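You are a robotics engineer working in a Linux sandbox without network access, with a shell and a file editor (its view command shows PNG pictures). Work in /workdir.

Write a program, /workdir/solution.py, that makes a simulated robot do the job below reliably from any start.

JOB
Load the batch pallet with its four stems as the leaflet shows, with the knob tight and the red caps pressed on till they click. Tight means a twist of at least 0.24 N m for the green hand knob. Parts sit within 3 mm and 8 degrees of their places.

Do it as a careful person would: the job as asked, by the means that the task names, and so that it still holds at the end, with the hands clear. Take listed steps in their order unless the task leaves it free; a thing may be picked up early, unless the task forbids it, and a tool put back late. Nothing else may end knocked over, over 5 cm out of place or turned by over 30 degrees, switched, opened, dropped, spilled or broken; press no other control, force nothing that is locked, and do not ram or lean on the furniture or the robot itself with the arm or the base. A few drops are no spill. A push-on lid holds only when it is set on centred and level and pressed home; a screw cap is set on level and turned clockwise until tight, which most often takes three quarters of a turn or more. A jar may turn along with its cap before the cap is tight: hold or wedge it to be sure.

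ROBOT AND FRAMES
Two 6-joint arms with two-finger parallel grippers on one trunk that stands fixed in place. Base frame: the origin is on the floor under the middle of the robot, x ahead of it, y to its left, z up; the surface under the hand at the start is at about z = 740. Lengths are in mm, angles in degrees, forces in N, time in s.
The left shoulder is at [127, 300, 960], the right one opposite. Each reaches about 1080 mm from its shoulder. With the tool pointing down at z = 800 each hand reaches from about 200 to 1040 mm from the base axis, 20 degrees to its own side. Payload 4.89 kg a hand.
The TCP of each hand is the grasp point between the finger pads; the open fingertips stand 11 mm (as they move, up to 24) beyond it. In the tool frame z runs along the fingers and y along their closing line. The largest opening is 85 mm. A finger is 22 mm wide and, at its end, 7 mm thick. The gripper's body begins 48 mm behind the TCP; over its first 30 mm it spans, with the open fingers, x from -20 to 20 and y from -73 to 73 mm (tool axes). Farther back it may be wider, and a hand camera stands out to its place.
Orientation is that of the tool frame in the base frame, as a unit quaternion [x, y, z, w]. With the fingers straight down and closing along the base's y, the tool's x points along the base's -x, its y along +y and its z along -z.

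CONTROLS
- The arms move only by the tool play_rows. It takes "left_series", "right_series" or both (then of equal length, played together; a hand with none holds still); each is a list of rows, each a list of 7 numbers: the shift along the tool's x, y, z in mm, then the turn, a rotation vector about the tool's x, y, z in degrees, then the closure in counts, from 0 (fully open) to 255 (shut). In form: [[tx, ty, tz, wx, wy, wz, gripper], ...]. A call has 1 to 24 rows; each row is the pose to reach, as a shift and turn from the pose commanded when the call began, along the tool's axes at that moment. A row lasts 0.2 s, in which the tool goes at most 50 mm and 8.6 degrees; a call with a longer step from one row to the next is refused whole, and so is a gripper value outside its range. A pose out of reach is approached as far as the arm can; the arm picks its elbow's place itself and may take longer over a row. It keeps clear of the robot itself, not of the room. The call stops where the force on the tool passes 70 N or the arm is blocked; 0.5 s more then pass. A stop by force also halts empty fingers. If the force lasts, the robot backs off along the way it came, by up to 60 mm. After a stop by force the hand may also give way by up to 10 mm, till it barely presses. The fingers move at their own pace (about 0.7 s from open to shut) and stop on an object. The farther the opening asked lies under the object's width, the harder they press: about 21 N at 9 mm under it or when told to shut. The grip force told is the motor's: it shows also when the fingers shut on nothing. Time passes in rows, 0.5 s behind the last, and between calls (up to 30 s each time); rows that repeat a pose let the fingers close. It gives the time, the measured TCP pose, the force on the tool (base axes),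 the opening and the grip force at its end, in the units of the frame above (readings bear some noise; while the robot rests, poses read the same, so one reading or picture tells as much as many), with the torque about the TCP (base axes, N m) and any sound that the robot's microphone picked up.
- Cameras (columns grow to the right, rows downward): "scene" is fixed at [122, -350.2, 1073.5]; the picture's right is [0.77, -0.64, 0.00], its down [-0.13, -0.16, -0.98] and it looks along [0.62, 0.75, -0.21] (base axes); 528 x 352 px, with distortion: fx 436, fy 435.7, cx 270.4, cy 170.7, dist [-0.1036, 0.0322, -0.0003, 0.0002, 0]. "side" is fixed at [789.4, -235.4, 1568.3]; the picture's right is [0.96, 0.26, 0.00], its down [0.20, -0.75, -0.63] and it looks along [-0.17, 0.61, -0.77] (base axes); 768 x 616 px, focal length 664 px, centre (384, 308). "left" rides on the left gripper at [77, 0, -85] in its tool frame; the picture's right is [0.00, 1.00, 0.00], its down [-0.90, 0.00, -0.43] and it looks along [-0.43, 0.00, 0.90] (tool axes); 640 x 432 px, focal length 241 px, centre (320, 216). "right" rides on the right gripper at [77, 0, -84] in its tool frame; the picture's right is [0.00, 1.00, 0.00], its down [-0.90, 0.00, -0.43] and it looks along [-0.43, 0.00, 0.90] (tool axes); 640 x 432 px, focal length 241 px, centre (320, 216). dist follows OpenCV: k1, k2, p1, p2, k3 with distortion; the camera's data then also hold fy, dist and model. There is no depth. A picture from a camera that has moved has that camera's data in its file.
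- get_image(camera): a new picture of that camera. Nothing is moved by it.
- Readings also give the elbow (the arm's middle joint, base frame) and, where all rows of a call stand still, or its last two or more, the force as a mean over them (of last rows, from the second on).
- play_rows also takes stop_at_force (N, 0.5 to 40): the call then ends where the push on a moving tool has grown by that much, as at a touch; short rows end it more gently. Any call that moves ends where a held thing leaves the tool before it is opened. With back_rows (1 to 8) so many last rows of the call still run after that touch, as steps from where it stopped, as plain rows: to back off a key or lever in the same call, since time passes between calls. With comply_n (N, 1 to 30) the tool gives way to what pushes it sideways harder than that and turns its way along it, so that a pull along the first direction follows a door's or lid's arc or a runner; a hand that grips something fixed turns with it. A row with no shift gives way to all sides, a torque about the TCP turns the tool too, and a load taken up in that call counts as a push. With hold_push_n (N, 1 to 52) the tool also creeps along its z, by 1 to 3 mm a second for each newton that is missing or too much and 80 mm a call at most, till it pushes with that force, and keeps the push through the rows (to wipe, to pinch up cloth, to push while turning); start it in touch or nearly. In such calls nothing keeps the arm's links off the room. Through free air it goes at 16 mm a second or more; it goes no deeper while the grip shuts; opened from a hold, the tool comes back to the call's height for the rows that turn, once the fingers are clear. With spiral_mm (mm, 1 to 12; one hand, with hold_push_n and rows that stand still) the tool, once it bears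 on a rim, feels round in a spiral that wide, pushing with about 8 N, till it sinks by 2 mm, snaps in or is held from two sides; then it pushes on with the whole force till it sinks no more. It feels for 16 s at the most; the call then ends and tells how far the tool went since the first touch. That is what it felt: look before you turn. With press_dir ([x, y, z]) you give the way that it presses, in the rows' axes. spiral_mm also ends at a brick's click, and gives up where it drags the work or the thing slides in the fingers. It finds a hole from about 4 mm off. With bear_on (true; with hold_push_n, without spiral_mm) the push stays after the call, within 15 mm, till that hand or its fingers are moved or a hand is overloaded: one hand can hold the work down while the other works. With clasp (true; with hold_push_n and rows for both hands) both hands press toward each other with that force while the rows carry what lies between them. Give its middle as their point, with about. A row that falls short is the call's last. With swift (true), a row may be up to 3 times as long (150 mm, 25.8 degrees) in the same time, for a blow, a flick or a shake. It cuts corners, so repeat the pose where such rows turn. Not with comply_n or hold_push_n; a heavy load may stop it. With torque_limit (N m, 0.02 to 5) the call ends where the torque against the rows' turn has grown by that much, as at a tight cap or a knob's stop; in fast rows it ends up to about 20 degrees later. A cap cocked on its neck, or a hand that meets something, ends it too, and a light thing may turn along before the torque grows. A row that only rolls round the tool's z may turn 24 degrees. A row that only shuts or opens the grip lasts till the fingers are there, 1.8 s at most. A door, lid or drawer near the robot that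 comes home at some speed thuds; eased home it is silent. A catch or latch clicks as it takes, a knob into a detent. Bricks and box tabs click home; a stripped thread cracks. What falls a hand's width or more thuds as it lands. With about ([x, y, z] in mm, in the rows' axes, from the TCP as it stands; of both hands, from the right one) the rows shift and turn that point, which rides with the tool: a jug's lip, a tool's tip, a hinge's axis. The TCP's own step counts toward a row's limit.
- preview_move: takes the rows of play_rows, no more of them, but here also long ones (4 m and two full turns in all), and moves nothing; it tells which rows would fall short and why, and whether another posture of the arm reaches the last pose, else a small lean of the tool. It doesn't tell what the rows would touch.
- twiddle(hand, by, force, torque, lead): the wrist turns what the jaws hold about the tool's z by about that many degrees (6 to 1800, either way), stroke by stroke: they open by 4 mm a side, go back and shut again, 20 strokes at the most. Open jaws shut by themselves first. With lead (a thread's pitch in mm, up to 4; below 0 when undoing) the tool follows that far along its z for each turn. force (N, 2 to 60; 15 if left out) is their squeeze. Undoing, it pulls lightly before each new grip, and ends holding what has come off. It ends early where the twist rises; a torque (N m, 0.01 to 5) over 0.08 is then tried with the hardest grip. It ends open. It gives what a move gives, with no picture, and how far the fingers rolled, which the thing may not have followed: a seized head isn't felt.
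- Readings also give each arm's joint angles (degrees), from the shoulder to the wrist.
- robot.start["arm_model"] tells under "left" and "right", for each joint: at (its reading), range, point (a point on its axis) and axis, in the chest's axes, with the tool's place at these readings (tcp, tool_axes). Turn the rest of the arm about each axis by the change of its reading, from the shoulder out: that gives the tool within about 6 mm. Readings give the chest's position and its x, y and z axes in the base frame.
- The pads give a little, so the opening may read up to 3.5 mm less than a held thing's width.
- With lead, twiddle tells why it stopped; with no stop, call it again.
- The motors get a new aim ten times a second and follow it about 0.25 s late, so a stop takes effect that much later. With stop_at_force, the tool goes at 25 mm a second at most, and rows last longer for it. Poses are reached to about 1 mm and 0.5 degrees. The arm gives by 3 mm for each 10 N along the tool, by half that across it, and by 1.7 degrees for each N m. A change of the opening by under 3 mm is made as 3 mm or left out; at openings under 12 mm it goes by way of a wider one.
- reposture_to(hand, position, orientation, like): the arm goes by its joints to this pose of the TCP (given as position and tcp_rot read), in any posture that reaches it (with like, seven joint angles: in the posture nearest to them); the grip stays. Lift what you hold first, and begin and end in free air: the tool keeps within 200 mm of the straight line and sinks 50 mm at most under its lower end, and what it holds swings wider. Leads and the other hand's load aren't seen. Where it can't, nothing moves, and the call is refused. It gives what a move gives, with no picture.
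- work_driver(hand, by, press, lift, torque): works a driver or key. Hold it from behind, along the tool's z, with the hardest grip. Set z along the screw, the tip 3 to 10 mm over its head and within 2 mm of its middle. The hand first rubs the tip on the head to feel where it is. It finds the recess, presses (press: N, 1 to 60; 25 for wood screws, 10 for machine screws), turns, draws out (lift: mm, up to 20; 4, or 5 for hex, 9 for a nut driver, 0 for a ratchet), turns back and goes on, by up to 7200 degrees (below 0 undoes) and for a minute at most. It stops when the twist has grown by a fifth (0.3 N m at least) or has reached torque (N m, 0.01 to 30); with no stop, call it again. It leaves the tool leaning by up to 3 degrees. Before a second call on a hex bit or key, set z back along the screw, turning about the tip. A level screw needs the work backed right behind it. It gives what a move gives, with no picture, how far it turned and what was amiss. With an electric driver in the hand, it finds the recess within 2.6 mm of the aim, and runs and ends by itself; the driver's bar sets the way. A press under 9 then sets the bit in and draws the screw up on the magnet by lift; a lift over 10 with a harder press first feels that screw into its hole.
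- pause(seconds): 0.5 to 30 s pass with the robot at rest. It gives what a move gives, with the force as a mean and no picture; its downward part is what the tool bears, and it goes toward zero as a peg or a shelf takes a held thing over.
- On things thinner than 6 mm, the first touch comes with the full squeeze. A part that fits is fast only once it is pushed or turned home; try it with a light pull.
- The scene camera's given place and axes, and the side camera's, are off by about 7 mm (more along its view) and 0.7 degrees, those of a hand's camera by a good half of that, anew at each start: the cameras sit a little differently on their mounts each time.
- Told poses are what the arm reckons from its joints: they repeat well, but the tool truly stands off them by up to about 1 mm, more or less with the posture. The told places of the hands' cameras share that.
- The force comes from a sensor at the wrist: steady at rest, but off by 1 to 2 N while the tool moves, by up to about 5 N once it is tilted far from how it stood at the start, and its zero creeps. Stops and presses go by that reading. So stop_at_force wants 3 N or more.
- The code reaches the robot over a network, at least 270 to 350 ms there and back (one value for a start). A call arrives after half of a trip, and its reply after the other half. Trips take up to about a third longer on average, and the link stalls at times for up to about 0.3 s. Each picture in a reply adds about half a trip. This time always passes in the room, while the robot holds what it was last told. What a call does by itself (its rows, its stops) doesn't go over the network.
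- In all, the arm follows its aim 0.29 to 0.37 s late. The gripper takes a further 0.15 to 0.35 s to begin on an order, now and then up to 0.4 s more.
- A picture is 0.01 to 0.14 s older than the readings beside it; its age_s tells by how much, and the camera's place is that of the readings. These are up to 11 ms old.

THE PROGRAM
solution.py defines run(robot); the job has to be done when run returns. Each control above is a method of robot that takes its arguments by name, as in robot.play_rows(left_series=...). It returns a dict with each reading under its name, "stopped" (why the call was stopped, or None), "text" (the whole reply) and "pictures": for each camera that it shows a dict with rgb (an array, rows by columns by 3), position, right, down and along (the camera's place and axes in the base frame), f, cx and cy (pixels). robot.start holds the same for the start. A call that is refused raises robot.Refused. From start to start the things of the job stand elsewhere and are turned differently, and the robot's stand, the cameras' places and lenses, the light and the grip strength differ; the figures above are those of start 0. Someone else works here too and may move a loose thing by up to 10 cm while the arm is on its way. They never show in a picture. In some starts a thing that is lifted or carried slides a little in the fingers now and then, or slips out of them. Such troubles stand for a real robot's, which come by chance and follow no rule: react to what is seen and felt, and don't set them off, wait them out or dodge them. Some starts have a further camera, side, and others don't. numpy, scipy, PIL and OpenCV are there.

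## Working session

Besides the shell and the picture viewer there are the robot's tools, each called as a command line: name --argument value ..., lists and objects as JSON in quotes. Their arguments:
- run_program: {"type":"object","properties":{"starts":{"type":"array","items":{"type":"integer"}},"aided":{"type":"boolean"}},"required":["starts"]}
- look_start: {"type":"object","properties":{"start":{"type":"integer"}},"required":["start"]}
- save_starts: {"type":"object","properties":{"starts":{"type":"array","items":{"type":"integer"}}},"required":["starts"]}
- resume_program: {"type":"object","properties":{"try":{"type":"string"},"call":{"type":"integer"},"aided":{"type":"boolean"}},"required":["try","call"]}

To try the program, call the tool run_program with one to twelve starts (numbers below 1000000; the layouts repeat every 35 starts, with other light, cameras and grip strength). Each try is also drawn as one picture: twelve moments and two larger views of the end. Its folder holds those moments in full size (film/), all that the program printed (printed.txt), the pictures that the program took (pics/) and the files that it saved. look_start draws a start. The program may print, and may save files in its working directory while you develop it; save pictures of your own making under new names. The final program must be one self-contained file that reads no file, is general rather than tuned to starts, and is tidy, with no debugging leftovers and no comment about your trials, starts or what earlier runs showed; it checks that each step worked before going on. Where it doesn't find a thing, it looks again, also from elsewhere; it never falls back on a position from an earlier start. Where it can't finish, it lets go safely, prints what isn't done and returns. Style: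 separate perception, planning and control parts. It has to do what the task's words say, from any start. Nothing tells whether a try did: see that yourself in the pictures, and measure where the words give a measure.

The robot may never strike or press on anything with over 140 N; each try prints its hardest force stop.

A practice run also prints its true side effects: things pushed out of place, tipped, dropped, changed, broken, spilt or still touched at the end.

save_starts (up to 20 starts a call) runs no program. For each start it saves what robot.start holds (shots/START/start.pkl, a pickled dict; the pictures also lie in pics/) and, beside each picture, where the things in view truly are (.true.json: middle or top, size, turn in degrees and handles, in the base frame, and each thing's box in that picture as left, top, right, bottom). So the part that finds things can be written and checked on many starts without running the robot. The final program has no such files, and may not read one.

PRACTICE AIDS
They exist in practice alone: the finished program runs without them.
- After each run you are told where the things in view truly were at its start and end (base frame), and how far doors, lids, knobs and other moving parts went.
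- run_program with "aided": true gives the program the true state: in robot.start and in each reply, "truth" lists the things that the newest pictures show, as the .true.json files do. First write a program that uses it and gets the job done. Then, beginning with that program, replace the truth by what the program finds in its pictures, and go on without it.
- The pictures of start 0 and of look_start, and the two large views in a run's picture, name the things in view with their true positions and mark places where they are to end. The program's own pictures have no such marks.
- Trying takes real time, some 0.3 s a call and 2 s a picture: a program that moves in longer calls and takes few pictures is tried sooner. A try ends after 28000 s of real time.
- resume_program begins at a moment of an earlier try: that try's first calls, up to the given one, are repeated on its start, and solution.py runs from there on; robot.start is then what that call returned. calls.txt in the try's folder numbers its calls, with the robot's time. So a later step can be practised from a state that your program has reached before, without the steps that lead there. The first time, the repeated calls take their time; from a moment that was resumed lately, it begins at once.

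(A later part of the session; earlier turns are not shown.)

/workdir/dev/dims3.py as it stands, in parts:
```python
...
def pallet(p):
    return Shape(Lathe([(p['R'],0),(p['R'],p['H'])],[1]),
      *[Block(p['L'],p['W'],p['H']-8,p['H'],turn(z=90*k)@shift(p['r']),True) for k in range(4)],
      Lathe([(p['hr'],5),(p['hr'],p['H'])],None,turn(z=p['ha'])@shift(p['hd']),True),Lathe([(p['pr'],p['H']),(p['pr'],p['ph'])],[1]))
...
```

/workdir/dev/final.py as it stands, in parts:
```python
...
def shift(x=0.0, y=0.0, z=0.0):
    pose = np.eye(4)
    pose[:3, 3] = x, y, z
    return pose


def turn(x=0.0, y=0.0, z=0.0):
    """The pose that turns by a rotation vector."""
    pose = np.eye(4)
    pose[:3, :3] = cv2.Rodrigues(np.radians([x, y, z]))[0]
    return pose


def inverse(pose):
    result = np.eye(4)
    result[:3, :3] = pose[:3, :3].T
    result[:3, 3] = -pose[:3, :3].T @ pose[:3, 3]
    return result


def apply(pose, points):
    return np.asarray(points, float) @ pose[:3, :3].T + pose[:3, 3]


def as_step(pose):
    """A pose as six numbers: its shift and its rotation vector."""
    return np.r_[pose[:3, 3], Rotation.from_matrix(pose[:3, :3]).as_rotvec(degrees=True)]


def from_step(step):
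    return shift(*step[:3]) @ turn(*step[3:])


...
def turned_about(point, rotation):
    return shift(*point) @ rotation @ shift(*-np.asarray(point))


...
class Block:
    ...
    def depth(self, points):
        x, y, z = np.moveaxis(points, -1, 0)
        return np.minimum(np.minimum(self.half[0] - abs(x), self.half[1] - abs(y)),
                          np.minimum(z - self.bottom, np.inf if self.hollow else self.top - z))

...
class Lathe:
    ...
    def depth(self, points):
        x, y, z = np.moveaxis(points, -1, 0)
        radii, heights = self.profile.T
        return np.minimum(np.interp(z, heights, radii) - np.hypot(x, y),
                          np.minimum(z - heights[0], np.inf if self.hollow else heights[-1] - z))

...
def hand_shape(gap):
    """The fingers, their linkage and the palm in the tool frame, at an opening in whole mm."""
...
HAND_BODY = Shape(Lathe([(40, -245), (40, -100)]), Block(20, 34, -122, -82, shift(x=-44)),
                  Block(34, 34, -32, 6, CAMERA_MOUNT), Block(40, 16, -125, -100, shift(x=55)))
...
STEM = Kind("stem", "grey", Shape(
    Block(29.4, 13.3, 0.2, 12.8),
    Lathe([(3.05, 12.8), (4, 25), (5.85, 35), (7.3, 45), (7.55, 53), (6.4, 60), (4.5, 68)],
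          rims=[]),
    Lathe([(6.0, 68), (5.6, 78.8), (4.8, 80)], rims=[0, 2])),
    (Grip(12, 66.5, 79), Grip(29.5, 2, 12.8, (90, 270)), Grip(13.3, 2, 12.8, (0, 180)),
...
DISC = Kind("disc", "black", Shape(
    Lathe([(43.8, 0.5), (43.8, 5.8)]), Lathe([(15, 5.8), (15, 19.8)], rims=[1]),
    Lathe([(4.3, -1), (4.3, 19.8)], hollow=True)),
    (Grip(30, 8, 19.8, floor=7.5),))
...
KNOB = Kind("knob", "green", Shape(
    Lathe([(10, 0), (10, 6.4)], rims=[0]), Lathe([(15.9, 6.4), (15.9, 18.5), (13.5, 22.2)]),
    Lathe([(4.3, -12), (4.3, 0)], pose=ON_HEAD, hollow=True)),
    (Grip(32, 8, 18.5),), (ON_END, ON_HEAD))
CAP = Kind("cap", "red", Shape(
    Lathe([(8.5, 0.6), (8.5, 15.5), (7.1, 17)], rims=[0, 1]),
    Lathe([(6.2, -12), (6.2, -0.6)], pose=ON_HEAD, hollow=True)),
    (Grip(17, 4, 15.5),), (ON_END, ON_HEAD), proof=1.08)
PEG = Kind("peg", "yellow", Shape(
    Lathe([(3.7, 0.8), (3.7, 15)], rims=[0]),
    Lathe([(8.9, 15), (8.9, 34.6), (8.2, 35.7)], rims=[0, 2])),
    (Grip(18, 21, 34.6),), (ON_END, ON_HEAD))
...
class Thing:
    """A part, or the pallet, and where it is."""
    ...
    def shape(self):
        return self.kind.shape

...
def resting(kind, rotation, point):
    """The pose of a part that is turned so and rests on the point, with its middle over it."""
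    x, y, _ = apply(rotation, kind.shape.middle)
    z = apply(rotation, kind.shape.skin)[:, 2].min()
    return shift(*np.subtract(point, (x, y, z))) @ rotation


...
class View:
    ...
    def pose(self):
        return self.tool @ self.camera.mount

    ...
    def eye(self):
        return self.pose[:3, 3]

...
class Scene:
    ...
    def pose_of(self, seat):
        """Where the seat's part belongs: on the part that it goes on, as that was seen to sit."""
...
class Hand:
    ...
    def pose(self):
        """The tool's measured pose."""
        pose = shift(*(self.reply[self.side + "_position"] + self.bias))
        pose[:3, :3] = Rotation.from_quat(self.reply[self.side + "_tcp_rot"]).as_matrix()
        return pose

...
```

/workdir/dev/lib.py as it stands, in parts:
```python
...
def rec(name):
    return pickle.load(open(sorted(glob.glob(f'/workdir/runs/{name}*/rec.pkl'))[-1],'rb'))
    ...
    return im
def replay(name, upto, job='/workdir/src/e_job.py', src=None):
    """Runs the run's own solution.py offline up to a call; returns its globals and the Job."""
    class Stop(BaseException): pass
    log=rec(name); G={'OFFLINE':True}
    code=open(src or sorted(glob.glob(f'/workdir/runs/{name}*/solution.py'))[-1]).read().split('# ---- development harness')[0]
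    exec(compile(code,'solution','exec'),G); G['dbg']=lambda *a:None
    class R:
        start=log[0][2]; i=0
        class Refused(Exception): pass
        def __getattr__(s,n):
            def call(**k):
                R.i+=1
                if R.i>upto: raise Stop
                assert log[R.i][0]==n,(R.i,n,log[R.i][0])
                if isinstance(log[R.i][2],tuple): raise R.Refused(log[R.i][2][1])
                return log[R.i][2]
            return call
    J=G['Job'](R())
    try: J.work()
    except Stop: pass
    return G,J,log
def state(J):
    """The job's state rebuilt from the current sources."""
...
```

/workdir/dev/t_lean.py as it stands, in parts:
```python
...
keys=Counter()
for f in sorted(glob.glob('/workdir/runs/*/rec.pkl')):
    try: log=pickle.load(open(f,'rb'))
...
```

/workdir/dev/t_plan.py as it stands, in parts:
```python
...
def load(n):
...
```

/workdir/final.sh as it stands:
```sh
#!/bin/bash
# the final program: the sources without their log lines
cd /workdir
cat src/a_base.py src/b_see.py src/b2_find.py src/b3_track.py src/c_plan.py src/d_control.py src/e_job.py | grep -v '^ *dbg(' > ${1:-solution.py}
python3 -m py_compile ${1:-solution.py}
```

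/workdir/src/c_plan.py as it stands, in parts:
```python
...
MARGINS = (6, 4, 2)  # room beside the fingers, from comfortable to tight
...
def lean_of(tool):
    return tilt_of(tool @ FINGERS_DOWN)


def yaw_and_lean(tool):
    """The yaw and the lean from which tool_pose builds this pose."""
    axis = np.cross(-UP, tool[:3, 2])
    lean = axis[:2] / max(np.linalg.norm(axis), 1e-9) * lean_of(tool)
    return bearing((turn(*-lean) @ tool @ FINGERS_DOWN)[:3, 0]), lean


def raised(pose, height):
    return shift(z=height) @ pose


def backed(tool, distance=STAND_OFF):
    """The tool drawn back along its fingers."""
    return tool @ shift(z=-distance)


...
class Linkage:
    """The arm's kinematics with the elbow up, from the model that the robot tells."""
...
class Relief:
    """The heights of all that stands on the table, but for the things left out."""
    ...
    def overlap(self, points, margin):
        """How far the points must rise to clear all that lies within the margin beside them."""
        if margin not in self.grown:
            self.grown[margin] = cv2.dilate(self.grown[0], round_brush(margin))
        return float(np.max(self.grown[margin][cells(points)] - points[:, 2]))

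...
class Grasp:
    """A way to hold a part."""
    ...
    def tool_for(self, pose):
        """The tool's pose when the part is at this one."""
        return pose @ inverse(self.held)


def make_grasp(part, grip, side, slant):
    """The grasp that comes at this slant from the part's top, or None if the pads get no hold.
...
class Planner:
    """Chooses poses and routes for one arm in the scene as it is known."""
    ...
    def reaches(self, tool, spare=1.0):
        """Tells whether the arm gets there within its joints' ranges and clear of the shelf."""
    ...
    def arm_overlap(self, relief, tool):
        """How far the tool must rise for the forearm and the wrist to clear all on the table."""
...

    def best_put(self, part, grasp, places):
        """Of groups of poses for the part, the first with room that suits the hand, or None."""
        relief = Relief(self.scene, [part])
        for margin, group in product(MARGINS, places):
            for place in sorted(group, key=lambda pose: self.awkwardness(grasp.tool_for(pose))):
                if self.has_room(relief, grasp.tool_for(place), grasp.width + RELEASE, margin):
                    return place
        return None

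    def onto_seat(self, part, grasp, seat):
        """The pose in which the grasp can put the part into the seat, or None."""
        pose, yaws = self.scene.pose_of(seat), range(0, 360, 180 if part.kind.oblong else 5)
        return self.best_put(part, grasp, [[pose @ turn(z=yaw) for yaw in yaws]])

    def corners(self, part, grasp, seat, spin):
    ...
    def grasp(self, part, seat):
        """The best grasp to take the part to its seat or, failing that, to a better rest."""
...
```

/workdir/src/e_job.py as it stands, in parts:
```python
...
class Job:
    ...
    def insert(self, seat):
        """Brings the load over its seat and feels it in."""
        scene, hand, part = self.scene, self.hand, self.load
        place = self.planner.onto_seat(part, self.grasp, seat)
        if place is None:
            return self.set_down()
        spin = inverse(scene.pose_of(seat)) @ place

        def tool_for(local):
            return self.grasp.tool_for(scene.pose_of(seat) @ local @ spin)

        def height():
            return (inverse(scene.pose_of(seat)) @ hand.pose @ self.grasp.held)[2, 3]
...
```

```bash
cd /workdir; sed "s#runs/\*/rec.pkl#runs/034*/rec.pkl#" dev/t_lean.py > dev/t_lean2.py; python3 dev/t_lean2.py | grep -v -E "^[0-9]+ (left_|right_|chest|clock|stopped in)" | cut -c1-200 | head -30
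cat > dev/t_sum.py <<'E'
exec(open('/workdir/dev/lib.py').read())
from collections import Counter
for f in sorted(glob.glob('/workdir/runs/034*/rec.pkl')):
    log=pickle.load(open(f,'rb')); heard=Counter(); tw=[]; fm=0
    for i,(n,k,r) in enumerate(log):
        if isinstance(r,tuple): print('refused',i,r); continue
        if r.get('heard'): heard[str(r['heard'])]+=1
        if n=='twiddle': tw.append((k['torque'],r['fingers rolled'],'T' if 'torque asked' in (r['stopped'] or '') else '-'))
        if 'left_ft_force' in r: fm=max(fm,np.linalg.norm(r['left_ft_force']))
    print(f[14:-8],dict(heard),round(fm),tw[-3:])
E
python3 dev/t_sum.py | cut -c1-330; for s in 132 83 89 168; do echo == $s; grep -n -E "TROUBLE|set down|shove" -B4 runs/034_start$s/log.txt | cut -c1-150 | head -40; done
```

```text
034_start104 411 lowest knuckle 918 hard None
034_start121 411 lowest knuckle 875 hard None
3426 left joints allow a turn about the tool's z of
1319 taken
60 fingers rolled
60 strokes
48 heard
24 stopped
23 the left tool went since the first touch
12 right joints allow a turn about the tool's z of
{'stopped': <class 'NoneType'>, 'text': <class 'str'>, 'clock': <class 'float'>, 'left_position': <class 'list'>, 'left_tcp_rot': <class 'list'>, 'left_ft_force': <class 'list'>, 'left_ft_torque': <cl
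034_start104 {'snap': 4} 17 [(0.34, 720.0, '-'), (0.34, 175.0, 'T'), (0.34, 9.0, 'T')]
034_start121 {'snap': 4} 25 [(0.34, 720.0, '-'), (0.34, 99.0, 'T'), (0.34, 0.0, 'T')]
034_start132 {'snap': 4} 19 [(0.34, 720.0, '-'), (0.34, 321.0, 'T'), (0.34, 20.0, 'T')]
034_start133 {'snap': 4} 19 [(0.34, 720.0, '-'), (0.34, 151.0, 'T'), (0.34, 20.0, 'T')]
034_start168 {'snap': 4} 24 [(0.34, 720.0, '-'), (0.34, 100.0, 'T'), (0.34, 0.0, 'T')]
034_start80 {'snap': 4} 25 [(0.34, 720.0, '-'), (0.34, 32.0, 'T'), (0.34, 0.0, 'T')]
034_start82 {'snap': 4} 21 [(0.34, 720.0, '-'), (0.34, 140.0, 'T'), (0.34, 0.0, 'T')]
034_start83 {'snap': 4} 25 [(0.34, 720.0, '-'), (0.34, 104.0, 'T'), (0.34, 0.0, 'T')]
034_start85 {'snap': 4} 24 [(0.34, 720.0, '-'), (0.34, 131.0, 'T'), (0.34, 0.0, 'T')]
034_start87 {'snap': 4} 18 [(0.34, 720.0, '-'), (0.34, 141.0, 'T'), (0.34, 16.0, 'T')]
034_start88 {'snap': 4} 23 [(0.34, 720.0, '-'), (0.34, 95.0, 'T'), (0.34, 0.0, 'T')]
034_start89 {'snap': 4} 20 [(0.34, 720.0, '-'), (0.34, 141.0, 'T'), (0.34, 0.0, 'T')]
== 132
20-[37] loose [('stem', [382.0, 226.0, 780.0], 0), ('stem', [408.0, 314.0, 780.0], 0)]
21-[37] pick nest [591.5 567.4 751.2] [65.7 [0.00 -0.00]] 41 True
22-[40]    vanished nest [591.5 567.4 751.2] 0.01/136
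23-[40]    part nest 0.02/140 [-1.85 3.4 0.00 0.00 0.00 -2.4]
24:[40] TROUBLE a part is no longer where it was
--
124-[186]    in hand 0.48 0.55/128 [-0.00 0.15 -0.54 0.00 -0.05 2.7]
125-[186]    slid 0.75/129 [-1.97 -0.64 2.7 0.06 -4.6 1.32]
126-[189] corner [-1 -1] 9.9 [-0.1, 0.1, 2.1]
127-[190] height 11.8
128:[191] TROUBLE the stem didn't go into its seat
--
132-[197]    sits nest 0.93/230 [-0.35 0.07 -0.36 0.27 0.61 179.8]
133-[197]    sits nest 0.97/236 [0.05 -0.18 -0.27 -0.36 0.21 0.34]
134-[197]    sits stem 0.68/162 [0.37 -0.68 0.12 -1.07 0.82 179.6]
135-[197]    sits stem 0.83/217 [-0.15 -0.45 -0.10 0.00 0.14 0.64]
136:[197] set down [480.0 240.1 740.3] 0.00
== 83
21-[36] pick nest [768.9 488.5 751.2] [56.6 [0.00 -0.00]] 41 True
22-[39]    part nest 0.99/141 [-0.16 0.04 0.00 0.00 0.00 -0.31]
23-[39]    evidence nest [768.8 488.4 751.2] 0.00 0.99/141 1.43
24-[42] grip 0.00 23.4 [0.3, 0.1, 1.0]
25:[42] TROUBLE the fingers got no proper hold of the nest
--
59-[103]    evidence nest [726.7 578.8 751.2] 0.00 0.97/110 1.44
60-[106] grip 24.0 37.1 [-0.9, -0.6, 1.0]
61-[107]    in hand 0.83 0.84/139 [-0.14 -0.15 0.01 -0.00 -0.19 0.24]
62-[107] insert nest [-13.4 [7.0 29.4]]
63:[108] TROUBLE the part slipped out of the fingers
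== 89
35-[55] pick nest [619.0 522.0 751.2] [88.1 [0.00 -0.00]] 41 True
36-[59]    part nest 1.00/141 [-0.13 -0.11 0.00 0.00 0.00 0.01]
37-[59]    evidence nest [619.1 521.9 751.2] 0.00 1.00/141 1.45
38-[62] grip 0.00 15.7 [-0.1, -0.2, 0.4]
39:[62] TROUBLE the fingers got no proper hold of the nest
--
75-[125]    part nest 0.83/155 [-0.39 -0.38 0.00 0.00 0.00 0.27]
76-[125]    evidence nest [561.1 703.2 751.2] 0.00 0.83/155 1.28
77-[128] grip 40.0 26.3 [-0.3, 0.9, 1.0]
78-[129]    in hand 0.91 0.92/171 [-0.15 -0.02 -0.01 0.00 -0.16 -0.04]
79:[129] set down [520.1 500.1 740.2] 0.00
--
183-[277]    part knob 0.75/140 [0.01 0.07 0.00 0.00 0.00 0.03]
184-[277]    evidence knob [563.7 632.0 751.6] 0.00 0.75/140 1.21
185-[280] grip 32.0 26.0 [0.0, -0.5, 0.9]
186-[281]    in hand 0.90 0.89/169 [-0.13 0.12 -0.03 -0.00 0.13 -0.10]
187:[281] set down [520.1 500.1 740.5] 0.00
== 168
243-[321]    part peg 0.87/64 [-0.02 0.55 0.00 0.00 0.00 -0.06]
244-[321]    evidence peg [625.5 185.5 758.0] 0.00 0.87/64 1.36
245-[324] grip 18.1 36.8 [1.2, -0.7, 0.4]
246-[325]    in hand 0.77 0.94/62 [0.33 0.01 0.06 0.00 0.94 0.07]
247:[325] set down [640.2 340.1 739.7] 0.00
--
253-[347]    part peg 0.84/64 [0.90 0.13 0.00 0.00 0.00 -0.02]
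254-[347]    evidence peg [640.6 340.1 758.0] 0.00 0.84/64 1.34
255-[350] grip 18.1 37.3 [1.0, -0.2, 0.4]
256-[351]    in hand 0.91 0.91/61 [-0.04 -0.02 0.06 0.00 0.57 -0.04]
257:[351] set down [640.2 340.1 739.7] 0.00
--
263-[373]    part peg 0.83/64 [0.64 0.44 0.00 0.00 0.00 -0.04]
264-[373]    evidence peg [640.0 340.2 758.0] 0.00 0.83/64 1.33
265-[376] grip 18.1 36.3 [1.1, 0.0, 0.7]
266-[377]    in hand 0.95 0.95/62 [0.04 0.03 0.07 0.00 0.79 0.07]
267:[377] set down [640.2 340.1 739.7] 0.00
--
273-[399]    part peg 0.88/64 [0.70 0.68 0.00 0.00 0.00 -0.05]
274-[399]    evidence peg [640.4 340.3 758.0] 0.00 0.88/64 1.38
275-[402] grip 18.1 37.2 [1.4, -0.3, 0.6]
276-[403]    in hand 0.93 0.91/63 [0.05 -0.04 0.05 -0.00 0.70 -0.01]
277:[403] set down [640.2 340.1 739.7] 0.00
--
283-[425]    part peg 0.84/64 [1.10 0.27 0.00 0.00 0.00 -0.03]
284-[425]    evidence peg [640.4 340.4 758.0] 0.00 0.84/64 1.34
285-[428] grip 18.1 36.8 [1.3, -0.3, 0.2]
286-[429]    in hand 0.97 0.98/62 [0.12 0.04 0.05 0.00 0.89 -0.05]
287:[429] set down [640.2 340.1 739.7] 0.00
```

```bash
cd /workdir; sed -n '238,330p' runs/034_start168/log.txt | grep -v -E "evidence|   part" | cut -c1-150; grep -A12 "pick peg" runs/034_start133/log.txt | cut -c1-150; grep -c "set down" runs/03[24]*/log.txt | tr '\n' ' '
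```

```text
[315] eased [515.4 282.1 861.7] [-0.7, 0.2, 5.2]
[315] fast True [515.4 282.1 861.7] [-0.7, 0.2, 5.2] None
[318]    assembly 0.88/972 [0.13 0.12 0.09 0.00 0.00 -0.01]
[318]    sits cap 0.95/58 [-0.18 0.17 0.11 -0.13 -0.09 69.9]
[318] pick peg [625.5 184.9 758.0] [15.0 [0.00 -0.00]] 35 True
[324] grip 18.1 36.8 [1.2, -0.7, 0.4]
[325]    in hand 0.77 0.94/62 [0.33 0.01 0.06 0.00 0.94 0.07]
[325] set down [640.2 340.1 739.7] 0.00
[327]    in hand 0.87 0.87/64 [-0.04 0.01 0.12 0.00 0.28 0.01]
[330] down at 0.27
[343]    rests peg [639.7 340.0 758.0] 0.00 0.69/327 True
[343] pick peg [639.7 340.0 758.0] [15.0 [0.00 -0.00]] 35 True
[350] grip 18.1 37.3 [1.0, -0.2, 0.4]
[351]    in hand 0.91 0.91/61 [-0.04 -0.02 0.06 0.00 0.57 -0.04]
[351] set down [640.2 340.1 739.7] 0.00
[353]    in hand 0.90 0.90/62 [-0.03 0.02 0.00 0.00 0.38 0.01]
[356] down at 0.16
[369]    rests peg [639.4 339.7 758.0] 0.00 0.71/328 True
[369] pick peg [639.4 339.7 758.0] [15.0 [0.00 -0.00]] 35 True
[376] grip 18.1 36.3 [1.1, 0.0, 0.7]
[377]    in hand 0.95 0.95/62 [0.04 0.03 0.07 0.00 0.79 0.07]
[377] set down [640.2 340.1 739.7] 0.00
[379]    in hand 0.92 0.94/62 [-0.03 0.05 0.02 -0.00 0.40 0.05]
[382] down at -0.12
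[395]    rests peg [639.7 339.6 758.0] 0.00 0.77/328 True
[395] pick peg [639.7 339.6 758.0] [15.0 [0.00 -0.00]] 35 True
[402] grip 18.1 37.2 [1.4, -0.3, 0.6]
[403]    in hand 0.93 0.91/63 [0.05 -0.04 0.05 -0.00 0.70 -0.01]
[403] set down [640.2 340.1 739.7] 0.00
[405]    in hand 0.87 0.87/63 [-0.03 0.09 0.13 -0.00 0.56 0.09]
[408] down at 0.02
[421]    rests peg [639.3 340.2 758.0] 0.00 0.72/329 True
[421] pick peg [639.3 340.2 758.0] [15.0 [0.00 -0.00]] 35 True
[428] grip 18.1 36.8 [1.3, -0.3, 0.2]
[429]    in hand 0.97 0.98/62 [0.12 0.04 0.05 0.00 0.89 -0.05]
[429] set down [640.2 340.1 739.7] 0.00
[431]    in hand 0.91 0.91/61 [-0.03 0.06 0.07 -0.00 0.28 0.03]
[434] down at 0.17
[447]    rests peg [639.1 339.9 758.0] 0.00 0.73/328 True
[447] pick peg [639.1 339.9 758.0] [15.0 [0.00 -0.00]] 35 True
[454] grip 18.1 37.5 [1.2, -0.3, 0.6]
[455]    in hand 0.93 0.96/62 [0.08 -0.01 0.03 -0.00 0.64 0.03]
[455] insert peg [16.6 [0.18 -0.61]]
[457]    assembly 0.92/1091 [-0.10 -0.16 -0.30 0.00 0.00 0.04]
[457]    in hand 0.93 0.94/62 [-0.02 0.05 0.09 -0.00 0.27 0.03]
[460]    assembly 0.86/1243 [0.12 0.17 0.25 0.00 0.00 0.03]
[460]    in hand 0.91 0.92/61 [-0.02 0.08 0.05 -0.00 0.43 0.03]
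[462] peck -0.43 [1.1, 0.1, 1.2] None
[462] height -0.43
[465]    assembly 0.89/1216 [0.10 -0.13 -0.09 0.00 0.00 -0.04]
[465]    sits peg 0.73/62 [-0.36 0.04 0.05 0.13 0.10 -15.2]
[472]    assembly 0.94/2850 [-0.35 -0.12 0.44 0.00 0.00 0.02]
[472]    sits nest 0.94/86 [-0.32 0.09 0.21 0.00 0.17 0.92]
[472]    sits nest 0.95/95 [0.02 0.19 -0.13 -0.14 0.99 179.4]
[472]    sits nest 0.90/97 [0.49 0.04 -0.13 0.01 0.23 179.8]
[472]    sits nest 0.91/87 [-0.24 0.00 -0.06 0.17 -0.42 179.7]
[472]    sits stem 0.93/138 [-0.50 -0.24 0.11 -0.11 -0.02 0.28]
[472]    sits stem 0.94/122 [0.21 -0.38 -0.20 -0.22 -0.01 0.78]
[472]    sits stem 0.99/117 [-0.03 -0.33 0.01 -0.13 0.15 0.93]
[472]    sits stem 0.98/143 [-0.12 -0.07 0.22 -0.06 -0.33 179.6]
[472]    sits disc 0.93/437 [-0.17 -0.18 0.15 0.05 -0.49 -65.1]
[472]    sits washer 0.00/0 [0.31 -0.47 0.00 0.00 0.00 -65.0]
[472]    sits knob 0.88/317 [-0.31 0.22 0.52 -0.03 0.08 -65.0]
[472]    sits cap 0.97/148 [-0.22 0.08 0.42 0.06 -0.12 -24.5]
[472]    sits cap 0.95/154 [0.27 0.30 0.35 0.03 0.21 64.9]
[472]    sits cap 0.95/155 [0.35 0.16 0.24 0.05 0.24 -40.2]
[472]    sits cap 0.99/148 [-0.18 0.15 0.26 0.04 -0.40 70.1]
[472]    sits peg 0.93/107 [-0.38 -0.13 0.32 -0.04 -0.32 -15.2]
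[473] cpu 51.9
[318] pick peg [626.7 184.3 758.0] [15.0 [0.00 -0.00]] 35 True
[321]    part peg 0.92/65 [0.27 0.71 0.00 0.00 0.00 -0.04]
[321]    evidence peg [627.0 185.0 758.0] 0.00 0.92/65 1.42
[324] grip 17.9 25.6 [-0.6, -0.4, 0.4]
[325]    in hand 0.82 0.88/65 [-0.25 -0.09 0.03 -0.00 0.93 0.21]
[325] insert peg [16.5 [0.27 -0.90]]
[327]    assembly 0.89/1120 [0.08 -0.31 -0.18 0.00 0.00 -0.04]
[327]    in hand 0.91 0.89/65 [0.01 0.01 0.06 0.00 0.20 -0.02]
[330]    assembly 0.82/1297 [0.14 0.03 0.15 0.00 0.00 -0.00]
[330]    in hand 0.84 0.86/67 [0.01 0.06 0.07 0.00 0.11 -0.07]
[332] peck -0.50 [-0.3, -0.3, -0.1] None
[332] height -0.50
[335]    assembly 0.87/1249 [0.08 0.15 -0.07 0.00 0.00 0.00]
runs/032_start29/log.txt:0 runs/032_start30/log.txt:0 runs/032_start31/log.txt:0 runs/032_start33/log.txt:0 runs/032_start52/log.txt:0 runs/032_start53/log.txt:0 runs/032_start54/log.txt:2 runs/032_start56/log.txt:0 runs/032_start57/log.txt:0 runs/032_start58/log.txt:0 runs/032_start61/log.txt:0 runs/032_start63/log.txt:4 runs/034_start104/log.txt:1 runs/034_start121/log.txt:2 runs/034_start132/log.txt:1 runs/034_start133/log.txt:0 runs/034_start168/log.txt:5 runs/034_start80/log.txt:1 runs/034_start82/log.txt:0 runs/034_start83/log.txt:0 runs/034_start85/log.txt:1 runs/034_start87/log.txt:0 runs/034_start88/log.txt:0 runs/034_start89/log.txt:2 
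```

```bash
cd /workdir; cat > dev/t_peg.py <<'E'
exec(open('/workdir/dev/lib.py').read())
np.set_printoptions(precision=1,suppress=True,linewidth=200)
G,J,log=replay('034_start168',325)
sc,cam,load=state(J)
P=Planner(Linkage(log[0][2],'left'),sc)
seat=sc.seats[-1]; g=Grasp(J.grasp.held,J.grasp.width,J.grasp.rest)
nom=make_grasp(Thing(PEG,shift(z=740)),PEG.grips[0],0,0)
print(as_step(g.held),as_step(nom.held))
rel=Relief(sc,[load]); pose=sc.pose_of(seat); print(pose[:3,3], sc.pallet.yaw)
for name,gr in (('seen',g),('nominal',nom)):
  print(name)
  for yaw in range(0,360,5):
    T=gr.tool_for(pose@turn(z=yaw))
    o=[rel.overlap(apply(T,hand_shape(27).skin),m) for m in (6,4,2,0)]
    if o[-1]<5: print(' ',round(yaw_and_lean(T)[0]),np.array(o),round(rel.overlap(apply(T,HAND_BODY.skin),10)),[P.reaches(p) for p in (T,backed(T),raised(T,100))],round(P.arm_overlap(rel,T)))
E
python3 dev/t_peg.py
```

```text
[  -0.3    0.    45.6   23.3 -177.6   -0.2] [   0.     0.    45.4   -0.  -180.    -0. ]
[532.  327.7 748.3] 61.60863963678734
seen
  92 [14.9 14.9 14.9  3.9] -29 [True, True, True] -100
  97 [14.9 14.9 14.9  3.9] -25 [True, True, True] -100
  102 [14.9 14.9 14.8  3.9] -25 [True, True, True] -101
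  107 [14.9 14.8 14.7  3.9] -25 [True, True, True] -101
  112 [14.9 14.8 14.7  3.8] -25 [True, True, True] -101
  117 [42.3 14.7 14.7  3.8] -25 [True, True, True] -101
  127 [47.5 42.3 38.7  3.7] -25 [True, True, True] -101
  -168 [44.2 41.2 36.4 -7.2] -25 [False, False, False] -102
  -163 [41.6 -7.2 -7.2 -7.2] -43 [False, False, False] -102
  -158 [47.1 38.3 37.9 -7.2] -25 [True, True, True] -102
  -88 [44.6 36.9 14.7  3.7] -25 [True, True, True] -100
  -83 [42.3 14.8 14.7  3.8] -25 [True, True, True] -100
  -78 [14.9 14.8 14.8  3.9] -25 [True, True, True] -99
  -73 [14.9 14.9 14.9  3.9] -25 [True, True, True] -99
  -68 [14.9 14.9 14.9  3.9] -25 [True, True, True] -99
  -63 [14.9 14.9 14.9  3.9] -25 [True, True, True] -99
  17 [47.5 42.3 33.2 -7.2] -36 [True, True, True] -98
nominal
  17 [44.6 36.9 -7.2 -7.2] -37 [True, True, True] -100
  92 [38.4 14.9 14.9  3.9] -28 [True, True, True] -100
  97 [14.9 14.9 14.9  3.9] -24 [True, True, True] -100
  102 [14.9 14.9 14.9  3.9] -24 [True, True, True] -100
  107 [14.9 14.9 14.9  3.9] -24 [True, True, True] -100
  112 [14.9 14.9 14.9  3.9] -24 [True, True, True] -100
  117 [14.9 14.9 14.9  3.9] -24 [True, True, True] -100
  -168 [44.6 41.7 41.7 -7.2] -24 [False, False, False] -100
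  -163 [44.6 36.9 -7.2 -7.2] -42 [False, False, False] -100
  -88 [38.4 14.9 14.9  3.9] -24 [True, True, True] -100
  -83 [14.9 14.9 14.9  3.9] -24 [True, True, True] -100
  -78 [14.9 14.9 14.9  3.9] -24 [True, True, True] -100
  -73 [14.9 14.9 14.9  3.9] -24 [True, True, True] -100
  -68 [14.9 14.9 14.9  3.9] -24 [True, True, True] -100
  -63 [14.9 14.9 14.9  3.9] -24 [True, True, True] -100
  12 [44.6 41.7 41.7 -7.2] -25 [True, True, True] -100
```

```bash
cd /workdir; python3 - <<'E'
def sub(p,a,b):
    s=open(p).read()
    assert s.count(a)==1,a
    open(p,'w').write(s.replace(a,b))
P,J='src/c_plan.py','src/e_job.py'
sub(P,'''    def best_put(self, part, grasp, places):
''','''    def best_put(self, part, grasp, places, margins=MARGINS):
''')
sub(P,'''        for margin, group in product(MARGINS, places):
''','''        for margin, group in product(margins, places):
''')
sub(P,'''    def onto_seat(self, part, grasp, seat):
''','''    def onto_seat(self, part, grasp, seat, margins=MARGINS):
''')
sub(P,'''[[pose @ turn(z=yaw) for yaw in yaws]])
''','''[[pose @ turn(z=yaw) for yaw in yaws]], margins)
''')
sub(J,'''        place = self.planner.onto_seat(part, self.grasp, seat)
''','''        # The part never lies in the fingers quite as planned, which may use up the last margin.
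        place = self.planner.onto_seat(part, self.grasp, seat, (*MARGINS, 0))
''')
E
cat > dev/t_peg2.py <<'E'
exec(open('/workdir/dev/lib.py').read())
from collections import Counter
np.set_printoptions(precision=1,suppress=True,linewidth=200)
G,J,log=replay('034_start168',325)
sc,cam,load=state(J)
P=Planner(Linkage(log[0][2],'left'),sc)
rng=np.random.default_rng(0); base={id(t):t.pose.copy() for t in sc.assembly}; c=sc.pallet.pose[:3,3].copy()
for t in list(sc.loose):
    if t is not load: sc.loose.remove(t)
res=Counter()
def clearance(T,gap):
    sk=apply(T,hand_shape(gap).skin); best=9e9
    for t in sc.assembly:
        if t.kind in (CAP,STEM,KNOB,DISC): best=min(best,-t.shape.depth(apply(inverse(t.pose),sk)).max())
    return best
cl=[]
for n in range(150):
    M=shift(rng.uniform(0,200),rng.uniform(0,120))@turned_about(c,turn(z=rng.uniform(0,360)))
    for t in sc.assembly: t.pose=shift(*rng.normal(0,0.3,2))@M@base[id(t)]
    load.pose=resting(PEG,np.eye(4),(600,150,740.5))
    seat=sc.seats[-1]; g=P.grasp(load,seat)
    slant=round(lean_of(g.tool_for(load.pose)))
    g2=replace(g,held=from_step(rng.normal(0,[.3,.05,.2,.1,.9,.2]))@shift(z=0)@g.held)
    a=P.onto_seat(load,g2,seat); b=P.onto_seat(load,g2,seat,(*MARGINS,0))
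    res[g.direct,slant,a is not None,b is not None]+=1
    if a is None and b is not None: cl.append(round(clearance(g2.tool_for(b),27),1))
print(res,sorted(cl))
E
python3 dev/t_peg2.py
```

```text
Counter({(np.True_, 0, True, True): 149, (np.True_, 10, True, True): 1}) []
```

```bash
cd /workdir; cat >> dev/t_peg.py <<'E'
b=P.onto_seat(load,g,seat,(*MARGINS,0)); T=g.tool_for(b); print('chosen',yaw_and_lean(T))
sk=apply(T,hand_shape(27).skin)
print('true clearance',min(-t.shape.depth(apply(inverse(t.pose),sk)).max() for t in sc.assembly if t.kind in (CAP,STEM,KNOB,DISC)))
E
python3 dev/t_peg.py | tail -2; for s in 121 89 104; do echo == $s; grep -E "TROUBLE|set down|shove|pick " runs/034_start$s/log.txt | grep -B1 -A1 -E "set down|shove" | cut -c1-130; done; ./final.sh; awk 'length>100' solution.py | wc -l; md5sum solution.py
```

```text
chosen (np.float64(16.536326097642636), array([ 0.3, -0.9]))
true clearance 3.830650623508463
== 121
[332] pick peg [852.1 111.8 749.4] [38.6 [0.00 -0.00]] 35 False
[339] set down [685.9 68.4 749.4] 90.0
[357] pick peg [700.1 79.8 749.4] [39.9 [-25.6 30.7]] 35 False
[365] set down [699.9 80.1 739.7] 0.00
[383] pick peg [699.8 79.8 758.0] [15.0 [0.00 -0.00]] 35 True
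== 89
[122] pick nest [561.2 703.8 751.2] [-51.3 [15.6 12.5]] 57 False
[129] set down [520.1 500.1 740.2] 0.00
[147] pick nest [520.6 500.1 751.2] [100.0 [0.00 0.00]] 41 True
--
[274] pick knob [563.7 631.9 751.6] [-14.9 [2.6 9.7]] 49 False
[281] set down [520.1 500.1 740.5] 0.00
[299] pick knob [521.0 500.5 751.6] [15.3 [0.00 -0.00]] 49 True
== 104
[196] pick stem [632.4 105.7 751.4] [48.0 [35.5 -31.9]] 21 False
[203] set down [519.8 80.1 740.3] 0.00
[221] pick stem [519.2 78.9 780.4] [20.5 [0.00 -0.00]] 29 True
0
3e9dae030326c85d07edd2c0500ba711  solution.py
```

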